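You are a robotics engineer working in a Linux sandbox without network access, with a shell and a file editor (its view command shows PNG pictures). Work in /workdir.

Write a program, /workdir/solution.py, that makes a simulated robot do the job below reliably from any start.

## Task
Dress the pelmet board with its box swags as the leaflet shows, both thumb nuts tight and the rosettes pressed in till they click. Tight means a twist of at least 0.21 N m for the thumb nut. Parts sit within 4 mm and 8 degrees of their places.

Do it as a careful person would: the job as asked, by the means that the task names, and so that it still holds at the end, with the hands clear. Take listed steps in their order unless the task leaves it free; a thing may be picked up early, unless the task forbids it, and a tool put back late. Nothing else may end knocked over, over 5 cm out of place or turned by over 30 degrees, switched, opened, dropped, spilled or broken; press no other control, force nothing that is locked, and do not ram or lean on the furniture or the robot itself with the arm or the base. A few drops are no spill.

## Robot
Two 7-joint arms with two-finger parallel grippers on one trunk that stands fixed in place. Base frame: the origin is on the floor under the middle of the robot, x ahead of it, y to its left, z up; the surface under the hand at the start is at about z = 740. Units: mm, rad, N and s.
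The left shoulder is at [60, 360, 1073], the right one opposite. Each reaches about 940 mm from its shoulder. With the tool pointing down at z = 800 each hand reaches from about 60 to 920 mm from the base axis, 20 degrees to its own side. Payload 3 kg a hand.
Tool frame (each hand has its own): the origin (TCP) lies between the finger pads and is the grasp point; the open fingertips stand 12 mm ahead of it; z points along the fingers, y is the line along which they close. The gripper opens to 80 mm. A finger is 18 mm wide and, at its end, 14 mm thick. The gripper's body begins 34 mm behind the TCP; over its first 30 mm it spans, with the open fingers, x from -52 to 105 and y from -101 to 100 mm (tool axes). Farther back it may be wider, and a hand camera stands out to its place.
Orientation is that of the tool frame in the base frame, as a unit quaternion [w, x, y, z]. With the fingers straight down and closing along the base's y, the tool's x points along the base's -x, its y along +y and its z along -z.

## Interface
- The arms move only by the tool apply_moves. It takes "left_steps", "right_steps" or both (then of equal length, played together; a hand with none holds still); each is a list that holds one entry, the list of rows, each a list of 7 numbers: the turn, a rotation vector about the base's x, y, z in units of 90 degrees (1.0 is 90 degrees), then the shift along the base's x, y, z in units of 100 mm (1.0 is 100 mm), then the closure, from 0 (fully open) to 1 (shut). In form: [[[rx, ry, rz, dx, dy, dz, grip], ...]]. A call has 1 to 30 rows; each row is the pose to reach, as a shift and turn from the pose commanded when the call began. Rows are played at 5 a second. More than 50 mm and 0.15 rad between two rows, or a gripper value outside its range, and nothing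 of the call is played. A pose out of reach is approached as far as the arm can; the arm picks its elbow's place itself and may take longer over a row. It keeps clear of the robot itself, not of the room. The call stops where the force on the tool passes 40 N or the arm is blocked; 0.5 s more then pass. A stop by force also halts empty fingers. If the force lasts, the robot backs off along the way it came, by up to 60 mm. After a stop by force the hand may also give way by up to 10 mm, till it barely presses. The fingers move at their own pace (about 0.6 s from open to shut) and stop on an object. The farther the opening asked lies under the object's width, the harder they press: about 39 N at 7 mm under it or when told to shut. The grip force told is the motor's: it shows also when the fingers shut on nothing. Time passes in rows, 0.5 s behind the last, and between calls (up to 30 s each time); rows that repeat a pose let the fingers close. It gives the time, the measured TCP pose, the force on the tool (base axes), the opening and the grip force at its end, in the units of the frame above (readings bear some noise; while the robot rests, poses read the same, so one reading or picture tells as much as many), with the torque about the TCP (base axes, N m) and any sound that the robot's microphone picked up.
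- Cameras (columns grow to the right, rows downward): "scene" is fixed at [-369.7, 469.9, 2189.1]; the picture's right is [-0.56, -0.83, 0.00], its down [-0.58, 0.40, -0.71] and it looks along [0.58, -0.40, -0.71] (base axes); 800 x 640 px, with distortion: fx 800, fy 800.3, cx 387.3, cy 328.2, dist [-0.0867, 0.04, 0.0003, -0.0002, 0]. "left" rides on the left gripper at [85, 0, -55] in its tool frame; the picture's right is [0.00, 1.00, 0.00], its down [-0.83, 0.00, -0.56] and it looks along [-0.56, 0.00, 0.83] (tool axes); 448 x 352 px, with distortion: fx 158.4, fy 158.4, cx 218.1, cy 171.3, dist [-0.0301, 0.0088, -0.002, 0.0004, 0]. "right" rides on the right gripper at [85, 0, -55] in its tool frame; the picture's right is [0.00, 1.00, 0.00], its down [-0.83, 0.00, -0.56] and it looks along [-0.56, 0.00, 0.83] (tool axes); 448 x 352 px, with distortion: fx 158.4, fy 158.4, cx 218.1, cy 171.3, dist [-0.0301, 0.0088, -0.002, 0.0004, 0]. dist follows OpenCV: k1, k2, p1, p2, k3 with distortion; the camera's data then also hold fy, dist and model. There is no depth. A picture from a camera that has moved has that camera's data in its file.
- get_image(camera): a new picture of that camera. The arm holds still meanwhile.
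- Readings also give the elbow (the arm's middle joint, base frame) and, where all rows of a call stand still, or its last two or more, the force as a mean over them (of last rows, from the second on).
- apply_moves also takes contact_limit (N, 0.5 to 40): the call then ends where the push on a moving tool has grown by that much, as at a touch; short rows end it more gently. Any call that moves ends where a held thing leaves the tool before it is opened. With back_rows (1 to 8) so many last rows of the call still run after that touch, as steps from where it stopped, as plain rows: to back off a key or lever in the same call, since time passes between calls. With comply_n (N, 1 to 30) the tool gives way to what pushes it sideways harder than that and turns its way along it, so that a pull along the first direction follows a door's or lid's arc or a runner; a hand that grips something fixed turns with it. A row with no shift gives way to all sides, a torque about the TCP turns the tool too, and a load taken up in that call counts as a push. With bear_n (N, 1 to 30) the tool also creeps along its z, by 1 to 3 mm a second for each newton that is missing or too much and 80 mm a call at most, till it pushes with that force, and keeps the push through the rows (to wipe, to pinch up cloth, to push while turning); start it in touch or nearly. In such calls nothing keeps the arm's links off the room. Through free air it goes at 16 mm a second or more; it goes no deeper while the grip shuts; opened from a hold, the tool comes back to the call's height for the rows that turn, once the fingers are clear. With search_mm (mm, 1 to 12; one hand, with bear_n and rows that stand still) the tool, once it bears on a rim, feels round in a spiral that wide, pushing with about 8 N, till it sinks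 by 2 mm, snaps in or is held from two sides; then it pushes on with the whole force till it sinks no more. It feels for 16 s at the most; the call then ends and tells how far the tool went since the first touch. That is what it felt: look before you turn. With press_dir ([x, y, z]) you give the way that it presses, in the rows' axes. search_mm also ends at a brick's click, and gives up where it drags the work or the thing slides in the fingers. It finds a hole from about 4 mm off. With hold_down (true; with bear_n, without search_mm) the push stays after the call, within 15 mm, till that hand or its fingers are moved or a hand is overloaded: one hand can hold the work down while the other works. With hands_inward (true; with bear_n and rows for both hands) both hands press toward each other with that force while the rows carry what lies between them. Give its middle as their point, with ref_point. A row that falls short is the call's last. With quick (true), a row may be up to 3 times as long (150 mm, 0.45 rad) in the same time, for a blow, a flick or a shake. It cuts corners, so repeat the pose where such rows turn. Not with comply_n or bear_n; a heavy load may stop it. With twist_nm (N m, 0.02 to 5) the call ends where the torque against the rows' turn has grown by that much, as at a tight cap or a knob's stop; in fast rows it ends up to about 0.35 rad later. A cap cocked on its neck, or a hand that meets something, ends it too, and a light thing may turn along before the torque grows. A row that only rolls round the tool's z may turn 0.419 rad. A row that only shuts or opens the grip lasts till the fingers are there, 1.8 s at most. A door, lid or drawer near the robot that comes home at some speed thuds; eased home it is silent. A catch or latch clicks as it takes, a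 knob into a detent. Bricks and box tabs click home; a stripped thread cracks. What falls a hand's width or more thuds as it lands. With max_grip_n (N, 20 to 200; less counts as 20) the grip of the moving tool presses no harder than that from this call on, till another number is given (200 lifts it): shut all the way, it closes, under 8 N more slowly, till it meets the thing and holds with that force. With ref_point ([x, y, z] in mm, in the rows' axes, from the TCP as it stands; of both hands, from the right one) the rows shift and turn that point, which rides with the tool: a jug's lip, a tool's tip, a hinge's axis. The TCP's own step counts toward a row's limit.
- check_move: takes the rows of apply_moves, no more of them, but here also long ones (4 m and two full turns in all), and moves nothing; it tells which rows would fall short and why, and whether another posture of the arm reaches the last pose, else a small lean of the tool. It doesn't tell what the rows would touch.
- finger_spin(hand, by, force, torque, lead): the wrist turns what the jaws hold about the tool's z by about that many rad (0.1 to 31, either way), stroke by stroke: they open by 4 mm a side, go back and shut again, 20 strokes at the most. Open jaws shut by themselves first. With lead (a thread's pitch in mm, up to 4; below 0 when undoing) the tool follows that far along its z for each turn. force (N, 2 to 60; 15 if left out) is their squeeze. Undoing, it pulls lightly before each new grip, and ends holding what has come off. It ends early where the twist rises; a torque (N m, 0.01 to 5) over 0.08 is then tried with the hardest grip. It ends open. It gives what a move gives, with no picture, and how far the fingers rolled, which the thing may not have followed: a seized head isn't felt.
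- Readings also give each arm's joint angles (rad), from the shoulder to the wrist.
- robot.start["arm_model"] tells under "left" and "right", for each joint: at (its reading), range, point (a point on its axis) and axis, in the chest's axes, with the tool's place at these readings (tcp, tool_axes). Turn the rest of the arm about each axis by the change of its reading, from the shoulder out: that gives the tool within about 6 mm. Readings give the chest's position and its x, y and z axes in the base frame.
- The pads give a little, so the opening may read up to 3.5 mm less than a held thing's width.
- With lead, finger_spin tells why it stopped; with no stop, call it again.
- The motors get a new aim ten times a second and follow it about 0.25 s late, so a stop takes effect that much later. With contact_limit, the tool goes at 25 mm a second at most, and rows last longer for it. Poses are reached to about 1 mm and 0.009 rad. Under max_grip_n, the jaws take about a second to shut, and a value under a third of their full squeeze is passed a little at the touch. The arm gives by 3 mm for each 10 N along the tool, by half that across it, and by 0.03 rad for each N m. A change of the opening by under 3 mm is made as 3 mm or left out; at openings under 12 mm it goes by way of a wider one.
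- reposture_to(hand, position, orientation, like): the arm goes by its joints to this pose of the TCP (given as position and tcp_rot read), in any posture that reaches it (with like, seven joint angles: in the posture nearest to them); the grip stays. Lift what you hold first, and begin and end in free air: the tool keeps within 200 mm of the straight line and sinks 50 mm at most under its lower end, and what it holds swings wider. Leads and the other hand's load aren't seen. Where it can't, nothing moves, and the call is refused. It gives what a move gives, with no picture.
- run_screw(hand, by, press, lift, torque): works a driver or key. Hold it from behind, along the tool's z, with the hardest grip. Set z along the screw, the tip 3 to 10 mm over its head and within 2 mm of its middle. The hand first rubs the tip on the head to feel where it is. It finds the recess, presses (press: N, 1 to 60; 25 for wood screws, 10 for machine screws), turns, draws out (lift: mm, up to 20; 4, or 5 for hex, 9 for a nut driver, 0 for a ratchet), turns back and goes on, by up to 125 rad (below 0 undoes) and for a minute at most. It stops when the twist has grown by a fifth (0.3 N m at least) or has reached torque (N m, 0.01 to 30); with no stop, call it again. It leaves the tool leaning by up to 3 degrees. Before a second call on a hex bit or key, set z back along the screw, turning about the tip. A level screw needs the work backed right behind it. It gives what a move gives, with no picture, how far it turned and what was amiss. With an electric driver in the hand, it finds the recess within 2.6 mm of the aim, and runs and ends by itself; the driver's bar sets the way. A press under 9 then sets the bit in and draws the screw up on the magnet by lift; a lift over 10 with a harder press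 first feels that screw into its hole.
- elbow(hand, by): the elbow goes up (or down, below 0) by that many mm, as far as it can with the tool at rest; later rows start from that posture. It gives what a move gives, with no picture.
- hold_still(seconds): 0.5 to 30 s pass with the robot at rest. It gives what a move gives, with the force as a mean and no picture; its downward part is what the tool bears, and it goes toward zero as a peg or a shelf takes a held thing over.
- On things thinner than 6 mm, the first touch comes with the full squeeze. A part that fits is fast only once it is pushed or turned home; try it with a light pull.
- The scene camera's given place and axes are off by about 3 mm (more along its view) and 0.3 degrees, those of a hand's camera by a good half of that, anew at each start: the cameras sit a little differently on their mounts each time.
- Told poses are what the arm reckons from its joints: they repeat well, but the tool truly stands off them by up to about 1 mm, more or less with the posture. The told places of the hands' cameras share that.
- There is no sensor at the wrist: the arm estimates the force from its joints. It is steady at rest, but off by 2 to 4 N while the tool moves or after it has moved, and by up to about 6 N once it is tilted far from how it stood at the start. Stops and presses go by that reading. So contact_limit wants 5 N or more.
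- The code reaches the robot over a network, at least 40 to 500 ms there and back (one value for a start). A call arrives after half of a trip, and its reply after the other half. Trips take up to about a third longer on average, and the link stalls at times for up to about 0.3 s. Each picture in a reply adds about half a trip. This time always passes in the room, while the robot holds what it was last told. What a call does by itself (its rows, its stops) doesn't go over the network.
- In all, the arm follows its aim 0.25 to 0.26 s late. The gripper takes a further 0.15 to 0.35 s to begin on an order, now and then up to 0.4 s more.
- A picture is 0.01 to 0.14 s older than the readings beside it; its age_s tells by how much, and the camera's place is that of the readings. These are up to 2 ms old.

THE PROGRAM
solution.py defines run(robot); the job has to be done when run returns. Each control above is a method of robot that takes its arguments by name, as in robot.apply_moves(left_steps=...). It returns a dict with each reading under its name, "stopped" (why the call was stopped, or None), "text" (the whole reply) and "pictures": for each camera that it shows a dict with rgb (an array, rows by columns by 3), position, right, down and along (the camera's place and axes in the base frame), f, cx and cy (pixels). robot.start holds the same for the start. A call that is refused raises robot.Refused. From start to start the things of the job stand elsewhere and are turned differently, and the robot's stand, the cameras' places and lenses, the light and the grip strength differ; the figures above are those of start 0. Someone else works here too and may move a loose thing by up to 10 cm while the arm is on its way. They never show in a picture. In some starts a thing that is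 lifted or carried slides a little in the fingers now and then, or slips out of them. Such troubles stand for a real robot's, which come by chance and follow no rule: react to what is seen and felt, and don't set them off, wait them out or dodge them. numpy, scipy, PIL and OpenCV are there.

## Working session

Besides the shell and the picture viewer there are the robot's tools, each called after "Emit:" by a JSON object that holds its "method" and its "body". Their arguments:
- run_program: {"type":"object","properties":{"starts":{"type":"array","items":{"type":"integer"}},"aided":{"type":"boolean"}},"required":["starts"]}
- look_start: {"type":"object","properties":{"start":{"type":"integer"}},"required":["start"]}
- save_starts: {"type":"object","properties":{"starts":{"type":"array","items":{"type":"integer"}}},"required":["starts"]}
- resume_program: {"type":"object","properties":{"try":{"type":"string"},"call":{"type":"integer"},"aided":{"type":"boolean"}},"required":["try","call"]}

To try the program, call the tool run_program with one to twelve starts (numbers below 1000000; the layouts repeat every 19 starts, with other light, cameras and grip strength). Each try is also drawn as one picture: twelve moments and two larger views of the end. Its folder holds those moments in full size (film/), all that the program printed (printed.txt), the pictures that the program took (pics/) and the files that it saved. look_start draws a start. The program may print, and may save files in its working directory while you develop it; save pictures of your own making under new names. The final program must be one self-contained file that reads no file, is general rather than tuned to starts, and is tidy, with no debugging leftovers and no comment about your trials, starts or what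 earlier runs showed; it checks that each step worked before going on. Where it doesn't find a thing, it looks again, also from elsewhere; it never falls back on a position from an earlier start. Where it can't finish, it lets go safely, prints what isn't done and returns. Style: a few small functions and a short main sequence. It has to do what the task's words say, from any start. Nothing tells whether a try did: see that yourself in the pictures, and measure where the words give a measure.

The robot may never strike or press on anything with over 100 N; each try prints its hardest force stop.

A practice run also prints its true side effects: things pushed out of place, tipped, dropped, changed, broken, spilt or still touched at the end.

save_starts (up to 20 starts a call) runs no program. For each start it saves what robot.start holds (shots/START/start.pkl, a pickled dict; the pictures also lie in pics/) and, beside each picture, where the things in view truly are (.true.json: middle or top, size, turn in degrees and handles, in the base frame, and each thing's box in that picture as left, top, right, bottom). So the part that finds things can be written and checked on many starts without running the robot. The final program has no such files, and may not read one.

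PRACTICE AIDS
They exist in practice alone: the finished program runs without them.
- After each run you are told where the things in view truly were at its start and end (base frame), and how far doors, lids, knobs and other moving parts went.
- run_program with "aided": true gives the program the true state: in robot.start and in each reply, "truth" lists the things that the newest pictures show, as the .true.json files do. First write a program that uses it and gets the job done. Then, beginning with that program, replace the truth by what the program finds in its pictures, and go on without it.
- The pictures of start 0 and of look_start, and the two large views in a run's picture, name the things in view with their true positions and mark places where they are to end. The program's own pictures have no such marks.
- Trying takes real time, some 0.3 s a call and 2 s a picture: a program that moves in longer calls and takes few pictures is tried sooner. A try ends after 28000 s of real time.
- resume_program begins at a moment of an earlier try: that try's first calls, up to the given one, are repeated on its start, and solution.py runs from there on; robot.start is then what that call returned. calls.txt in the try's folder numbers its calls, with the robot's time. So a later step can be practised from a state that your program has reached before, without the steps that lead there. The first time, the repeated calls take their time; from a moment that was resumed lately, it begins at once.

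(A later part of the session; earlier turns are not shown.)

```bash
cd /workdir && ls && wc -l src/*.py && cat dev/build.sh
```

```text
dev
pics
runs
shots
solution.py
src
src_ctx7_start
start0
view
   75 src/p1.py
   81 src/p1b.py
  112 src/p2.py
   27 src/p2b.py
   75 src/p2c.py
   63 src/p2d.py
  170 src/p3.py
  246 src/p4.py
  148 src/p5.py
  285 src/p6.py
 1282 total
#!/bin/sh
cd /workdir; cat src/p1.py src/p1b.py src/p2.py src/p2b.py src/p2c.py src/p2d.py src/p3.py src/p4.py src/p5.py src/p6.py > solution.py
for f in "$@"; do cat dev/$f.py >> solution.py; done
python3 -c "import ast;ast.parse(open('/workdir/solution.py').read())" && wc -l solution.py
```

```bash
cd /workdir && cat src/p1.py src/p1b.py src/p2.py src/p2b.py
```

```text
"""Dresses the pelmet board: swags, bell, tails, cover strip, thumb nuts, rosettes.

Poses are 4x4 matrices in the base frame (mm, degrees). In the frame of the board and of each
part, x points to the back, y along the board and z up.
"""
from collections import namedtuple
from contextlib import suppress
from itertools import product

import cv2
import numpy as np
from numpy.linalg import inv, norm
from scipy.ndimage import map_coordinates
from scipy.optimize import least_squares
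from scipy.spatial import ConvexHull
from scipy.spatial.transform import Rotation


# ---------------------------------------------------------------- geometry

def pose(x=0.0, y=0.0, z=0.0, yaw=0.0, pitch=0.0):
    """A shift, then a pitch about y, then a yaw about the pitched z."""
    T = np.eye(4)
    T[:3, :3] = Rotation.from_euler('YZ', [pitch, yaw], degrees=True).as_matrix()
    T[:3, 3] = x, y, z
    return T


def twist(step):
    """The pose for a shift (mm) and a rotation vector (degrees)."""
    T = pose(*step[:3])
    T[:3, :3] = Rotation.from_rotvec(step[3:], degrees=True).as_matrix()
    return T


def framed(origin, axes):
    T = pose(*origin)
    T[:3, :3] = Rotation.from_matrix(np.transpose(axes)).as_matrix()
    return T


def carry(T, points):
    return np.asarray(points, float) @ T[..., :3, :3].swapaxes(-1, -2) + T[..., None, :3, 3]


def gap(start, goal):
    """The shift and the turn (degrees) from one pose to another, in base axes."""
    turn = Rotation.from_matrix(goal[:3, :3] @ start[:3, :3].T).as_rotvec(degrees=True)
    return goal[:3, 3] - start[:3, 3], turn


def distance(start, goal):
    return norm(goal[:3, 3] - start[:3, 3])


def raised(T, height):
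    return pose(z=height) @ T


def heading(T):
    return np.degrees(np.arctan2(T[1, 0], T[0, 0]))


def box(xs, ys, zs=(0,)):
    return np.array([(x, y, z) for x in xs for y in ys for z in zs], float)


def ring(x, y, z, radius):
    a = np.linspace(0, 2 * np.pi, 20, endpoint=False)
    return np.c_[x + radius * np.cos(a), y + radius * np.sin(a), np.full_like(a, z)]


# ---------------------------------------------------------------- shapes

Outline = namedtuple('Outline', 'points colour sign')    # convex; sign -1 for a hole
# rest: the height of its origin where it is stored. body and rack: convex solids. lining: its pale back.
Kind = namedtuple('Kind', 'name shape rest body lining rack', defaults=(None, ()))


def drapery(name, rest, length, depth, pitch, drape, rack):
    """A swag, tail or bell. The origin is on top of the plate that it hangs by, between the holes."""
    plate = box((11.2 - depth, 11.2), (-length / 2, length / 2), (0, -11.2))
    holes = [Outline(ring(0, side * pitch / 2, 0, 4.3), 'lit red', -1) for side in SIDES]
    lining = drape[drape[:, 0] > drape[:, 0].max() - 0.1]
    return Kind(name, [Outline(plate, 'red', 1)] + holes, rest, [drape, plate], lining, rack)


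def slab(xs, corners):
    return np.array([(x, y, z) for x in xs for y, z in corners], float)


def peg_shape(ys):
    levels = (0, 3.8), (7.3, 3.8), (9.5, 2.6)
    return [Outline(np.vstack([ring(0, y, z, r) for z, r in levels]), 'brown', 1) for y in ys]


def strip_shape(stud=0):
    """The origin is on top, between the round holes; studs may stand out of these."""
    bores = [np.vstack([ring(0, side * STUD_Y, 0, 4.6), ring(0, side * STUD_Y, stud, 3.7)]) for side in SIDES]
    sockets = [box((-4.2, 4.2), (-4.2, 4.2)) + (SOCKET_X, side * SOCKET_Y, 0) for side in SIDES]
    return [Outline(box((-39, 13), (-236.3, 236.3)), 'red', 1)] + [Outline(hole, 'red', -1) for hole in bores + sockets]


def rosette_shape(squash=1.0):
    """Arm, disc and button; the origin is on the arm, over its peg. A grip may squash it along y."""
    def upright(*rings):
        return np.vstack([ring(0, -8.2, x, r)[:, [2, 0, 1]] for x, r in rings]) * (1, squash, 1)
    return [Outline(box((-45, 7.4), (-6.9 * squash, 6.9 * squash)), 'gilt', 1),
            Outline(upright((-46.6, 20.5), (-51.6, 20.5)), 'gold', 1),
            Outline(upright((-55.4, 6.4), (-57.7, 3.8)), 'red', 1)]


# The board's frame has its origin on the ledge, in the middle of the row of pegs.
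SIDES = 1, -1
LEDGE_Z = 924.6                      # above the floor
PEG_YS = [side * y for y in (18, 82, 146, 184, 220) for side in SIDES]
SWAG_Y, TAIL_Y = 114, 202
STUD_X, STUD_Y = 27.3, 110
SOCKET_X, SOCKET_Y = -24.8, 202.2    # the square holes, in the strip's frame
PLATE_SEAT, STRIP_SEAT = 11, 22.3    # heights of their tops over the ledge
NUT_SEAT, ROSETTE_SEAT = 15, 4       # heights of their tops over the strip

TABLE_Z = -184.6

SWAG_RIM = [(-109, -12), (109, -12)] + [(y, y * y / 165 - 130) for y in np.linspace(-109, 109, 9)]
TAIL_RIM = np.array([(-31.5, -11), (31.5, -11), (31.5, -168), (-31.5, -82)])
BELL_CONE = np.array([(-24 - depth * np.sin(a), width * np.cos(a), z) for a in np.linspace(0, np.pi, 5)
                      for depth, width, z in ((9, 19, -11), (16, 30, -111))])
SWAG_RACK = [box((-11, 11), (y - 11, y + 11), (0, -141)) for y in (-32, 32)] + [box((-11, 35), (-45, 45), (-132, -141))]
TALL_RACK = [box((-24, 11), (-32, 32), (0, -177)), box((-24, 32), (-32, 32), (-160, -177))]

SWAG = drapery('swag', -44.3, 104.4, 34, 64, slab((-22, -13), SWAG_RIM), SWAG_RACK)
BELL = drapery('bell', -8.3, 58, 48.4, 36, BELL_CONE, TALL_RACK)
TAILS = {side: drapery('tail', -8.3, 64.4, 50, 36, slab((-34, -24), TAIL_RIM * (side, 1)), TALL_RACK) for side in SIDES}
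STRIP = Kind('cover strip', strip_shape(), -164, [box((-39, 13), (-236, 236), (0, -11))])
NUT = Kind('thumb nut', [Outline(np.vstack([ring(0, 0, 0, 14.7), ring(0, 0, -9, 14.7)]), 'gold', 1),
                         Outline(ring(0, 0, 0, 3.8), 'lit gold', -1)], -171,
           [np.vstack([ring(0, 0, z, 14.7)[::2] for z in (0, -12)])])
ROSETTE = Kind('rosette', rosette_shape(), -102.3, [box((-45, 7.4), (-6.9, 6.9), (0, -3)), rosette_shape()[1].points[::2]],
               rack=[box((-56, 16), (-36, 36), (-30, -83)), box((-38, 16), (-36, 36), (-3, -83))])

# The table, the board, its stand and the battens that the strip lies on.
FIXTURES = [box((-229, 600), (-700, 650), (TABLE_Z - 60, TABLE_Z)), box((-13, 70), (-238, 238), (-60, 12)),
            box((-12, 78), (-193, 193), (TABLE_Z, -169))]
FIXTURES += [box(xs, (side * y - half, side * y + half), zs) for side in SIDES for xs, y, half, zs in (
    ((20, 46), 140, 13, (-169, -60)), ((-144, -28), 146, 11, (TABLE_Z, -175)), ((23, 32), STUD_Y, 4, (12, 39)))]

PAD_RIM = np.array([(6.2, 51, 12.5), (6.0, 40.2, 12.2), (2.4, 37, 7.0), (-0.5, 37, 2.9),
                    (-6.2, 39.6, -5.4), (-6.3, 47.9, -5.6), (-1.0, 55.6, 2.1)])
OPEN_PADS = [Outline(PAD_RIM * (1, side, 1), 'dark', 1) for side in SIDES]    # in the tool's frame
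FINGER = np.vstack([box((-9, 9), (0, 14), (12, -6)), box((-9, 9), (14, 36), [-34])])
PALM = [box((-26, 26), (-101, 101), (-34, -105)), box((-54, 0), (-18, 18), (-40, -80)),
        box((62, 105), (-22, 22), (-38, -80)), box((0, 90), (-22, 22), (-70, -130)),
        box((-48, 48), (-48, 48), (-105, -220)), box((-75, 0), (-75, 0), (-108, -150))]
PLAY = 18      # the fingers come in so much wider than the part
WAY_IN = 45    # and from so far off


# ---------------------------------------------------------------- vision

# Mixes of red, green and blue that bring a colour out, and the range of tint that tells it from the rest.
COLOURS = {'red': (1, -1.3, 0), 'lit red': (1, -0.9, 0), 'gold': (0, 1, -1.3), 'lit gold': (0, 1, -0.8),
           'gilt': (-0.8, 1.6, -0.8), 'brown': (1, 0, -1.6), 'dark': (-0.3, -0.4, -0.3)}
TINTS = {'red': (0.05, 0.25), 'gold': (0, 0.12), 'gilt': (0.01, 0.06), 'brown': (-0.15, 0.1)}
LAST_ROW = 288    # the gripper's body hides the rows below

# How far a guess may be off: x, y, z in mm, then about x, y, z in degrees.
LYING = 4, 4, 1, 0.05, 0.05, 3
FIXED = 2, 2, 1, 0.05, 0.05, 0.1
SHIFTED = 3, 3, 3, 0.01, 0.01, 0.01
SEATED = 1, 1, 3, 0.5, 0.5, 1
HELD = 2, 0.4, 1, 0.5, 2, 0.7
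FIRM = 0.05, 0.2, 0.05, 0.2, 0.05, 0.5

Fit = namedtuple('Fit', 'pose shares')


def camera_pose(picture):
    return framed(picture['position'], [picture['right'], picture['down'], picture['along']])


class View:
    """A picture of a hand camera, balanced on the white body of the gripper."""

    def __init__(self, picture, eye_shift=(0, 0, 0), in_front=()):
        self.to_camera, self.in_front = inv(pose(*eye_shift) @ camera_pose(picture)), list(in_front)
        self.focal = np.array([picture['f'], picture['fy']])
        self.centre = np.array([picture['cx'], picture['cy']])
        self.dist = picture['dist']
        rgb = np.asarray(picture['rgb'], np.float32)
        white = rgb[310:345, 100:350].mean((0, 1))
        self.rgb = cv2.GaussianBlur(rgb / white * white.mean() / np.median(rgb[:LAST_ROW]), (0, 0), 0.6)

    def project(self, points):
        c = carry(self.to_camera, points)
        x, y = np.moveaxis(c[..., :2] / np.maximum(c[..., 2:], 1), -1, 0).clip(-2, 2)
        k1, k2, p1, p2, k3 = self.dist
        r = x * x + y * y
        bend = 1 + r * (k1 + r * (k2 + r * k3))
        return np.stack([x * bend + 2 * p1 * x * y + p2 * (r + 2 * x * x),
                         y * bend + 2 * p2 * x * y + p1 * (r + 2 * y * y)], -1) * self.focal + self.centre

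    def inside(self, pixels):
        return ((pixels > 2) & (pixels < (self.rgb.shape[1] - 3, LAST_ROW))).all(-1)

    def sample(self, pixels):
        return cv2.remap(self.rgb, pixels.astype(np.float32), None, cv2.INTER_LINEAR)

    def tint(self, points, colour):
        pixels = self.project(points)
        return tint(self.sample(pixels), colour) * self.inside(pixels)


def tint(rgb, colour):
    """How much each pixel shows a colour, from 0 to 1, whatever the brightness."""
    return np.interp(rgb @ COLOURS[colour] / (rgb.sum(-1) + 0.1), TINTS[colour], (0, 1))


def silhouette(view, outline, T):
    """Points along the outline's rim as the view sees it, with their outward normals in the picture."""
    pixels = view.project(carry(T, outline.points))
    hull = cv2.convexHull(pixels.astype(np.float32), returnPoints=False)[:, 0]
    rim = []
    for a, b in zip(hull, np.roll(hull, -1)):
        count = int(np.clip(norm(pixels[b] - pixels[a]) / 4, 1, 40))
        share = (np.arange(count)[:, None] + 0.5) / count
        start, way = outline.points[a], outline.points[b] - outline.points[a]
        rim.append(np.c_[start + share * way, np.tile(way / (norm(way) + 1e-9), (count, 1))])
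    points, ways = np.hsplit(np.vstack(rim), 2)
    along = view.project(carry(T, points + ways / 10)) - view.project(carry(T, points))
    normals = along[:, ::-1] * (1, -1) / (norm(along, axis=1)[:, None] + 1e-9)
    return points, normals


def edges(view, outline, T, span):
    """Rim points, normals, and offset and contrast of the best colour edge within span pixels of each."""
    points, normals = silhouette(view, outline, T)
    pixels = view.project(carry(T, points))
    offsets = np.arange(-span - 1, span + 1.1, 0.25)
    profile = view.sample(pixels[:, None] + normals[:, None] * offsets[:, None]) @ COLOURS[outline.colour]
    drop, offsets = outline.sign * (profile[:, :-8] - profile[:, 8:]), offsets[4:-4]
    best = (drop * (1 - 0.3 * (offsets / span) ** 2)).argmax(1)
    contrast = drop[np.arange(len(best)), best] * (best > 0) * (best < len(offsets) - 1)
    crest = np.maximum(drop - 0.7 * contrast[:, None], 0) * (abs(offsets - offsets[best, None]) < 1.6)
    seen = view.inside(pixels)
    return points[seen], normals[seen], (crest @ offsets / (crest.sum(1) + 1e-9))[seen], contrast[seen]


def fit(view, shape, guess, slack):
    """Fits a shape to the colour edges; slack is how far the guess may be off (mm, degrees, own axes).

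    Returns the pose and, for each outline, the share of its rim that lies on an edge.
    """
    step, prior = np.zeros(6), np.diag(1 / np.square(slack))
    for span in (7, 7, 5, 4, 3, 2.5, 2.5, 2.5):
        T = guess @ twist(step)
        nudged = [guess @ twist(step + nudge) for nudge in np.eye(6) / 10]
        matrix, vector, shares = prior.copy(), -prior @ step, []
        for outline in shape:
            points, normals, offset, contrast = edges(view, outline, T, span)
            pixels = view.project(carry(T, points))
            slope = 10 * np.array([((view.project(carry(N, points)) - pixels) * normals).sum(1) for N in nudged])
            weight = np.clip(contrast / 0.04 - 0.5, 0, 1) / (1 + (4 * offset / span) ** 2) ** 2
            matrix += slope * weight @ slope.T
            vector += slope * weight @ offset
            shares.append(np.sum((contrast > 0.03) & (abs(offset) < 1)) / max(len(points), 10))
        step += np.linalg.solve(matrix, vector)
    return Fit(guess @ twist(step), np.array(shares))


def stencil(shape, yaw, half, cell):
    """A plan of the shape that is positive just inside its rims and negative just outside."""
    plan = np.zeros((2 * half + 1, 2 * half + 1), np.uint8)
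    for outline in shape:
        corners = np.int32(16 * (carry(pose(yaw=yaw), outline.points)[:, 1::-1] / cell + half))
        cv2.fillConvexPoly(plan, cv2.convexHull(corners), 255 * (outline.sign > 0), cv2.LINE_AA, 4)
    return np.float32(plan) - cv2.GaussianBlur(np.float32(plan), (0, 0), 2.5)


def search(view, shape, frame, xs, ys, yaws, cell=2.0):
    """Fits of a shape that lies level in an area of the frame's plane, the best first."""
    half = int(max(norm(outline.points[:, :2], axis=1).max() for outline in shape) / cell) + 8
    axes = [np.arange(min(ends) - half * cell, max(ends) + half * cell, cell) for ends in (xs, ys)]
    grid = np.stack(np.meshgrid(*axes, [0.0], indexing='ij'), -1)[:, :, 0]
    tint = np.float32(view.tint(carry(frame, grid), shape[0].colour))
    scores = np.array([cv2.matchTemplate(tint, stencil(shape, yaw, half, cell), cv2.TM_CCORR) for yaw in yaws])
    grid, best, fits = grid[half:-half, half:-half], scores.max(0), []
    for _ in range(5):
        i, k = np.unravel_index(best.argmax(), best.shape)
        guess = frame @ pose(*grid[i, k], yaw=yaws[scores[:, i, k].argmax()])
        found = fit(view, shape, guess, LYING)
        if all(distance(found.pose, other.pose) > 20 for other in fits):
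            fits.append(found)
        best[norm(grid - grid[i, k], axis=-1) < 22] = -np.inf
    return sorted(fits, key=lambda found: -found.shares.mean())
```

```bash
cd /workdir && cat src/p2c.py src/p2d.py src/p3.py
```

```text
def blot(canvas, pixels, value=1):
    cv2.fillConvexPoly(canvas, cv2.convexHull(np.int32(16 * pixels)), value, shift=4)


def clues(view, colour, known):
    """For each pixel, from -1 to 1, whether it shows the colour and whether a lining; 0 where known solids explain it."""
    explained = np.zeros(view.rgb.shape[:2], np.uint8)
    explained[LAST_ROW:] = 1
    for solid in known + view.in_front:
        blot(explained, view.project(np.linspace(solid, solid[:, None], 9).reshape(-1, 3)))
    coloured = np.minimum(2 * tint(view.rgb, colour), 1)
    cream = np.interp(view.rgb @ (0.5, 0.5, -1) / (view.rgb.sum(-1) + 0.1), (-0.005, 0.012, 0.04, 0.06), (-1, 1, 1, 0))
    return np.float32([2 * coloured - 1, cream / 2 - coloured]) * (1 - cv2.dilate(explained, np.ones((5, 5))))


def tally(view, clue, kind, poses):
    """For each pose of a part, the sum of the clues under it, and the most that they could give."""
    first, *others = [view.project(carry(poses, solid)) for solid in kind.body]
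    sums = []
    for index, T in enumerate(poses):
        canvas = np.zeros(clue.shape[1:], np.uint8)
        blot(canvas, first[index])
        if kind.lining is not None and inv(view.to_camera @ T)[0, 3] > kind.lining[0, 0]:
            blot(canvas, view.project(carry(T, kind.lining)), 2)
        for pixels in others:
            blot(canvas, pixels[index])
        x, y, width, height = cv2.boundingRect(canvas)
        area = np.s_[y:y + height, x:x + width]
        front, back = clue[0][area][canvas[area] == 1], clue[1][area][canvas[area] == 2]
        sums.append((front.sum() + back.sum(), len(front) + len(back) / 2))
    return np.array(sums)


def middle(kind):
    corners = np.vstack(kind.body)
    return (corners.min(0) + corners.max(0)) / 2


def jolt(poses, kind, spread, random):
    """The poses, each shifted and turned at random about the part's middle."""
    centre, steps = middle(kind), np.tile(np.eye(4), (len(poses), 1, 1))
    size = spread * random.uniform(0.2, 1, (len(poses), 1))
    steps[:, :3, :3] = Rotation.from_rotvec(size * random.normal(size=(len(poses), 3)), degrees=True).as_matrix()
    steps[:, :3, 3] = centre - steps[:, :3, :3] @ centre + 0.7 * size * random.normal(size=(len(poses), 3))
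    return poses @ steps


def match(sights, kind, poses, ground=(), spread=30):
    """Improves guesses at the pose of a part that may rest on some solids. Returns the best and its fit, up to 1."""
    def score(poses, size):
        astray = (abs(clearance(kind.body, poses, ground)) - 3).clip(0) if ground else 0
        sums, most = sum(tally(view, clue, kind, poses) for view, clue in sights).T
        return sums - most * astray / (12 + size), most

    random, scores = np.random.default_rng(), score(poses, spread)[0]
    sizes = np.r_[np.geomspace(spread, spread / 5, 14), np.geomspace(spread / 2, 1.5, 22)]
    for kept, size in zip(np.geomspace(min(len(poses), 300), 2, len(sizes)).astype(int), sizes):
        best = np.argsort(-scores)[:kept]
        trials = jolt(np.repeat(poses[best], max(400 // kept, 8), 0), kind, size, random).reshape(kept, -1, 4, 4)
        trials[:, 0] = poses[best]
        scores = score(trials.reshape(-1, 4, 4), size)[0].reshape(kept, -1)
        poses, scores = trials[np.arange(kept), scores.argmax(1)], scores.max(1)
    best = poses[scores.argmax()]
    return best, scores.max() / (score(best[None], 0)[1][0] + 100)


def guesses(sights, kind, spots, count=8000):
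    """Poses of a part at random turns, around those of the spots that show its colour best."""
    votes = sum(map_coordinates(clue[0], view.project(spots).T[::-1], order=0) for view, clue in sights)
    poses = np.tile(np.eye(4), (count, 1, 1))
    poses[:, :3, :3] = Rotation.random(count).as_matrix()
    poses[:, :3, 3] = np.resize(spots[np.argsort(-votes)[:200]], (count, 3)) - poses[:, :3, :3] @ middle(kind)
    return poses


# ---------------------------------------------------------------- grips and collisions

def fingers(opening):
    finger = FINGER + np.multiply.outer(opening / 2, (0, 1, 0))[..., None, :]
    return [finger, finger * (1, -1, 1)]


def hand(width):
    """The solids that a hand sweeps as it comes in to grip something that wide."""
    solids = fingers(np.minimum(width + PLAY, 80)) + PALM
    return [np.concatenate([solid, solid - (0, 0, WAY_IN)], -2) for solid in solids]


def facings(solid):
    normals = ConvexHull(solid.reshape(-1, *solid.shape[-2:])[0]).equations[:, :3]
    return np.unique((normals * np.sign(normals @ (1, 2.3, 4.7))[:, None]).round(3), axis=0)


def clearance(solids, poses, obstacles):
    """For each pose of the solids, how far they keep from the obstacles (up to 15 mm; below 0 where they overlap)."""
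    least = np.full(len(poses), 15.0)
    for solid in solids:
        corners, own = carry(poses, solid), facings(solid) @ poses[:, :3, :3].swapaxes(1, 2)
        for obstacle in obstacles:
            apart = np.maximum(corners.min(1) - obstacle.max(0), obstacle.min(0) - corners.max(1)).max(1)
            near = np.flatnonzero((apart < least) & (least > -10))
            if len(near):
                other = np.tile(facings(obstacle), (len(near), 1, 1))
                crossed = np.cross(own[near, :, None], other[:, None]).reshape(len(near), -1, 3)
                ways = np.concatenate([own[near], other, crossed + 1e-6], 1).swapaxes(1, 2)
                ways /= norm(ways, axis=1, keepdims=True)
                a, b = corners[near] @ ways, obstacle @ ways
                least[near] = np.minimum(least[near], np.maximum(a.min(1) - b.max(1), b.min(1) - a.max(1)).max(1))
    return least


def pinches(solid):
    """Places where the pads can take a solid between them: the axis along which they close, the middle, the width."""
    low, size, planes = solid.min(0), np.ptp(solid, axis=0), ConvexHull(solid).equations
    cells = low + box(*[np.arange(1, length, 2) for length in size])
    cells = cells[(cells @ planes[:, :3].T + planes[:, 3]).max(1) < 0]
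    for axis in np.flatnonzero(size < 68):
        across = np.arange(3) != axis
        for spot in low + size * box(*[(np.arange(count) + 0.5) / count for count in across * (size // 32) * 2 + 1]):
            aside = abs(cells - spot)[:, across].max(1)
            if aside.min() < 1.5:
                pinched, beside = cells[aside < 8], cells[aside < 16, axis]
                width = np.ptp(pinched[:, axis])
                spot[axis] = pinched[:, axis].min() + width / 2
                if np.ptp(beside) < width + 5 and np.ptp(pinched, axis=0)[across].max() > 11:
                    yield axis, spot, width + 2


def any_grips(kind):
    """Tool poses, widths and firmness of all grips on a part that a hand can take without running into it."""
    grips = [(framed(spot, np.roll(np.diag([side, side, 1]), axis - 1, 1)) @ pose(pitch=angle) @ pose(z=-shallow), width, not shallow)
             for solid in kind.body for axis, spot, width in pinches(solid)
             for side, angle, shallow in product(SIDES, range(0, 360, 15), (0, 7))]
    tools, widths, firm = map(np.array, zip(*grips))
    free = clearance(hand(widths), tools, kind.body) > 3
    return tools[free], widths[free], firm[free]


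# ---------------------------------------------------------------- arms

DOWN = np.diag([-1.0, 1.0, -1.0, 1.0])    # fingers down, closing along y, the camera nearest the robot
SAFE_Z = LEDGE_Z + 110                    # from here up, hand and load clear everything on the bench
NEAREST, EASY_REACH = 320, 700
GIVE = 0.3                                # mm that the arm yields for each newton


class Trouble(Exception):
    """A step did not work."""


class Lost(Trouble):
    """A part does not lie as it was stored."""


class Arm:
    """One arm with its gripper and camera."""

    def __init__(self, robot, name, sounds):
        self.robot, self.name, self.side, self.sounds = robot, name, 1 if name == 'left' else -1, sounds
        start = robot.start
        self.model, self.chest = start['arm_model'][name], framed(start['chest position'], start['chest axes'])
        self.shoulder = carry(self.chest, self.model['point'])[0]
        self.closure, self.load, self.eye_errors = 0.0, None, []
        self.read(start)
        self.picture = start['pictures'][name]
        self.mount = inv(camera_pose(self.picture)) @ self.tool

    def read(self, reply):
        self.reply, self.opening = reply, reply[self.name + '_opening']
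        self.tool = pose(*reply[self.name + '_position'])
        self.tool[:3, :3] = Rotation.from_quat(np.roll(reply[self.name + '_tcp_rot'], -1)).as_matrix()
        self.sounds.append(str(reply.get('heard')))

    def call(self, control, **arguments):
        self.read(getattr(self.robot, control)(**arguments))
        return self.reply.get('stopped')

    def stretch(self, goal):
        """How far the wrist has to be from the shoulder for this pose of the tool."""
        wrist = goal[:3, 3] - 207 * goal[:3, 2] - self.shoulder
        along = wrist @ goal[:3, 2]
        return np.hypot(norm(wrist - along * goal[:3, 2]) - 88, along)

    def posture(self, goal, last=None):
        """Joint angles that reach a pose with ease, close to the last ones if these are given; or None."""
        def miss(angles):
            T = self.chest
            for point, axis, turn in zip(model['point'], model['axis'], angles - model['at']):
                joint = np.eye(4)
                joint[:3, :3] = cv2.Rodrigues(turn * np.array(axis))[0]
                joint[:3, 3] = point - joint[:3, :3] @ point
                T = T @ joint
            return np.r_[((T @ tip - goal)[:3] * (50, 50, 50, 1)).ravel(), 0.3 * (angles - model['at'])[:6]]

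        model = self.model
        tip, (low, high) = framed(model['tcp'], model['tool_axes']), np.transpose(model['range'])
        for seed in [last] if last else [model['at'][:6] + [roll] for roll in (-2.2, 0.6)]:
            if 235 < self.stretch(goal) < EASY_REACH + 10:
                found = least_squares(miss, seed, bounds=(low + 0.2, high - 0.2), max_nfev=40)
                if norm(found.fun[:12]) < 0.5 and abs(found.x[2]) < 1 and not (last and abs(found.x - last).max() > 1.1):
                    return found.x.tolist()

    def reaches(self, *goals):
        """Whether it can go from one of the poses to the next without changing its posture much."""
        angles = None
        return all(angles := self.posture(goal, angles) for goal in goals)

    def view(self):
        """The last picture. The open pads in it show how the camera really sits."""
        if self.opening > 79.5:
            pads = fit(View(self.picture), OPEN_PADS, self.tool @ pose(*self.eye_error()), SHIFTED)
            if pads.shares.min() > 0.55:
                self.eye_errors.append((inv(self.tool) @ pads.pose)[:3, 3])
        pads = [carry(self.tool, finger) for finger in fingers(self.opening)]
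        return View(self.picture, -self.tool[:3, :3] @ self.eye_error(), pads)

    def eye_error(self):
        return np.median(self.eye_errors, axis=0) if self.eye_errors else np.zeros(3)

    def look(self):
        self.picture = self.robot.get_image(camera=self.name)['pictures'][self.name]
        self.tool = camera_pose(self.picture) @ self.mount
        return self.view()

    def shift(self, shift=(0, 0, 0), turn=(0, 0, 0), rows=1, **options):
        """One straight move from the commanded pose; returns why it was stopped, if it was."""
        whole = np.r_[np.divide(turn, 90), np.divide(shift, 100)]
        path = [(whole * min(row / rows, 1)).tolist() + [self.closure] for row in range(1, rows + 2)]
        return self.call('apply_moves', **{self.name + '_steps': [path]}, **options)

    def move(self, goal, stride=40, **options):
        shift, turn = gap(self.tool, goal)
        rows = int(max(norm(shift) / stride, norm(turn) / 7)) + 1
        legs = rows // 29 + 1
        for _ in range(legs):
            stopped = self.shift(shift / legs, turn / legs, rows // legs + (legs > 1), **options)
            if stopped:
                raise Trouble(stopped.split(';')[0])
        if distance(self.tool, goal) > 6:
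            raise Trouble(f'the {self.name} hand cannot reach')

    def swing(self, goal):
        """Goes by the joints, through free air, to a pose that may be turned any way."""
        turn = np.roll(Rotation.from_matrix(goal[:3, :3]).as_quat(), 1)
        with suppress(self.robot.Refused):
            if stopped := self.call('reposture_to', hand=self.name, position=goal[:3, 3].tolist(), orientation=turn.tolist(),
                                    like=self.posture(goal) or self.model['at']):
                raise Trouble(stopped.split(';')[0])
            return
        self.move(goal)

    def creep(self, goal):
        """A slow move close to things, which ends at a touch."""
        self.move(goal, stride=5, contact_limit=10)

    def settle(self, goal, lever=30):
        """Takes out the last half millimetre, also for points a lever's length from the fingers."""
        for _ in range(10):
            shift, turn = gap(self.tool, goal)
            if norm(shift[:2]) + lever * abs(np.radians(turn[2])) < 0.45:
                return
            self.shift(shift / 2, turn / 2)

    def sink(self, depth, force=7):
        """Goes down till it touches."""
        return self.shift((0, 0, -depth), rows=min(round(depth), 29), contact_limit=force)

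    def bear(self, force, **options):
        """Presses straight down, then eases off."""
        if not self.shift(rows=8, bear_n=force, press_dir=[0, 0, -1], **options):
            self.shift((0, 0, force * GIVE))

    def travel(self, goal):
        """Goes up, across and down. A half turn goes the way that keeps the camera on the arm's own side."""
        self.rise()
        over = self.above(goal)
        if self.tool[2, 2] > -0.8:
            self.swing(raised(over, 60))
        elif norm(gap(self.tool, over)[1]) > 135:
            self.move(self.tool @ pose(yaw=self.side * (90 if self.camera_is_near() else -90)))
        self.move(over)
        if distance(over, goal) > 0:
            self.move(goal, stride=30)

    def above(self, T):
        """The pose at a safe height over this one, and far enough from the shoulder for the elbow to fold."""
        out = T[:2, 3] - self.shoulder[:2]
        return pose(*out * max(NEAREST / norm(out) - 1, 0), max(SAFE_Z - T[2, 3], 0)) @ T

    def camera_is_near(self):
        return self.tool[:2, 0] @ (self.tool[:2, 3] - self.shoulder[:2]) < 0

    def rise(self):
        if self.tool[2, 3] < SAFE_Z - 5:
            self.move(self.above(self.tool))

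    def park(self):
        goal = pose(*self.shoulder + (340, 200 * self.side, 110)) @ DOWN
        if distance(self.tool, goal) > 10:
            self.travel(goal)

    def open(self, opening=80):
        closure = max(1 - opening / 80, 0.0)
        if closure != self.closure:
            self.closure = closure
            self.shift()
```

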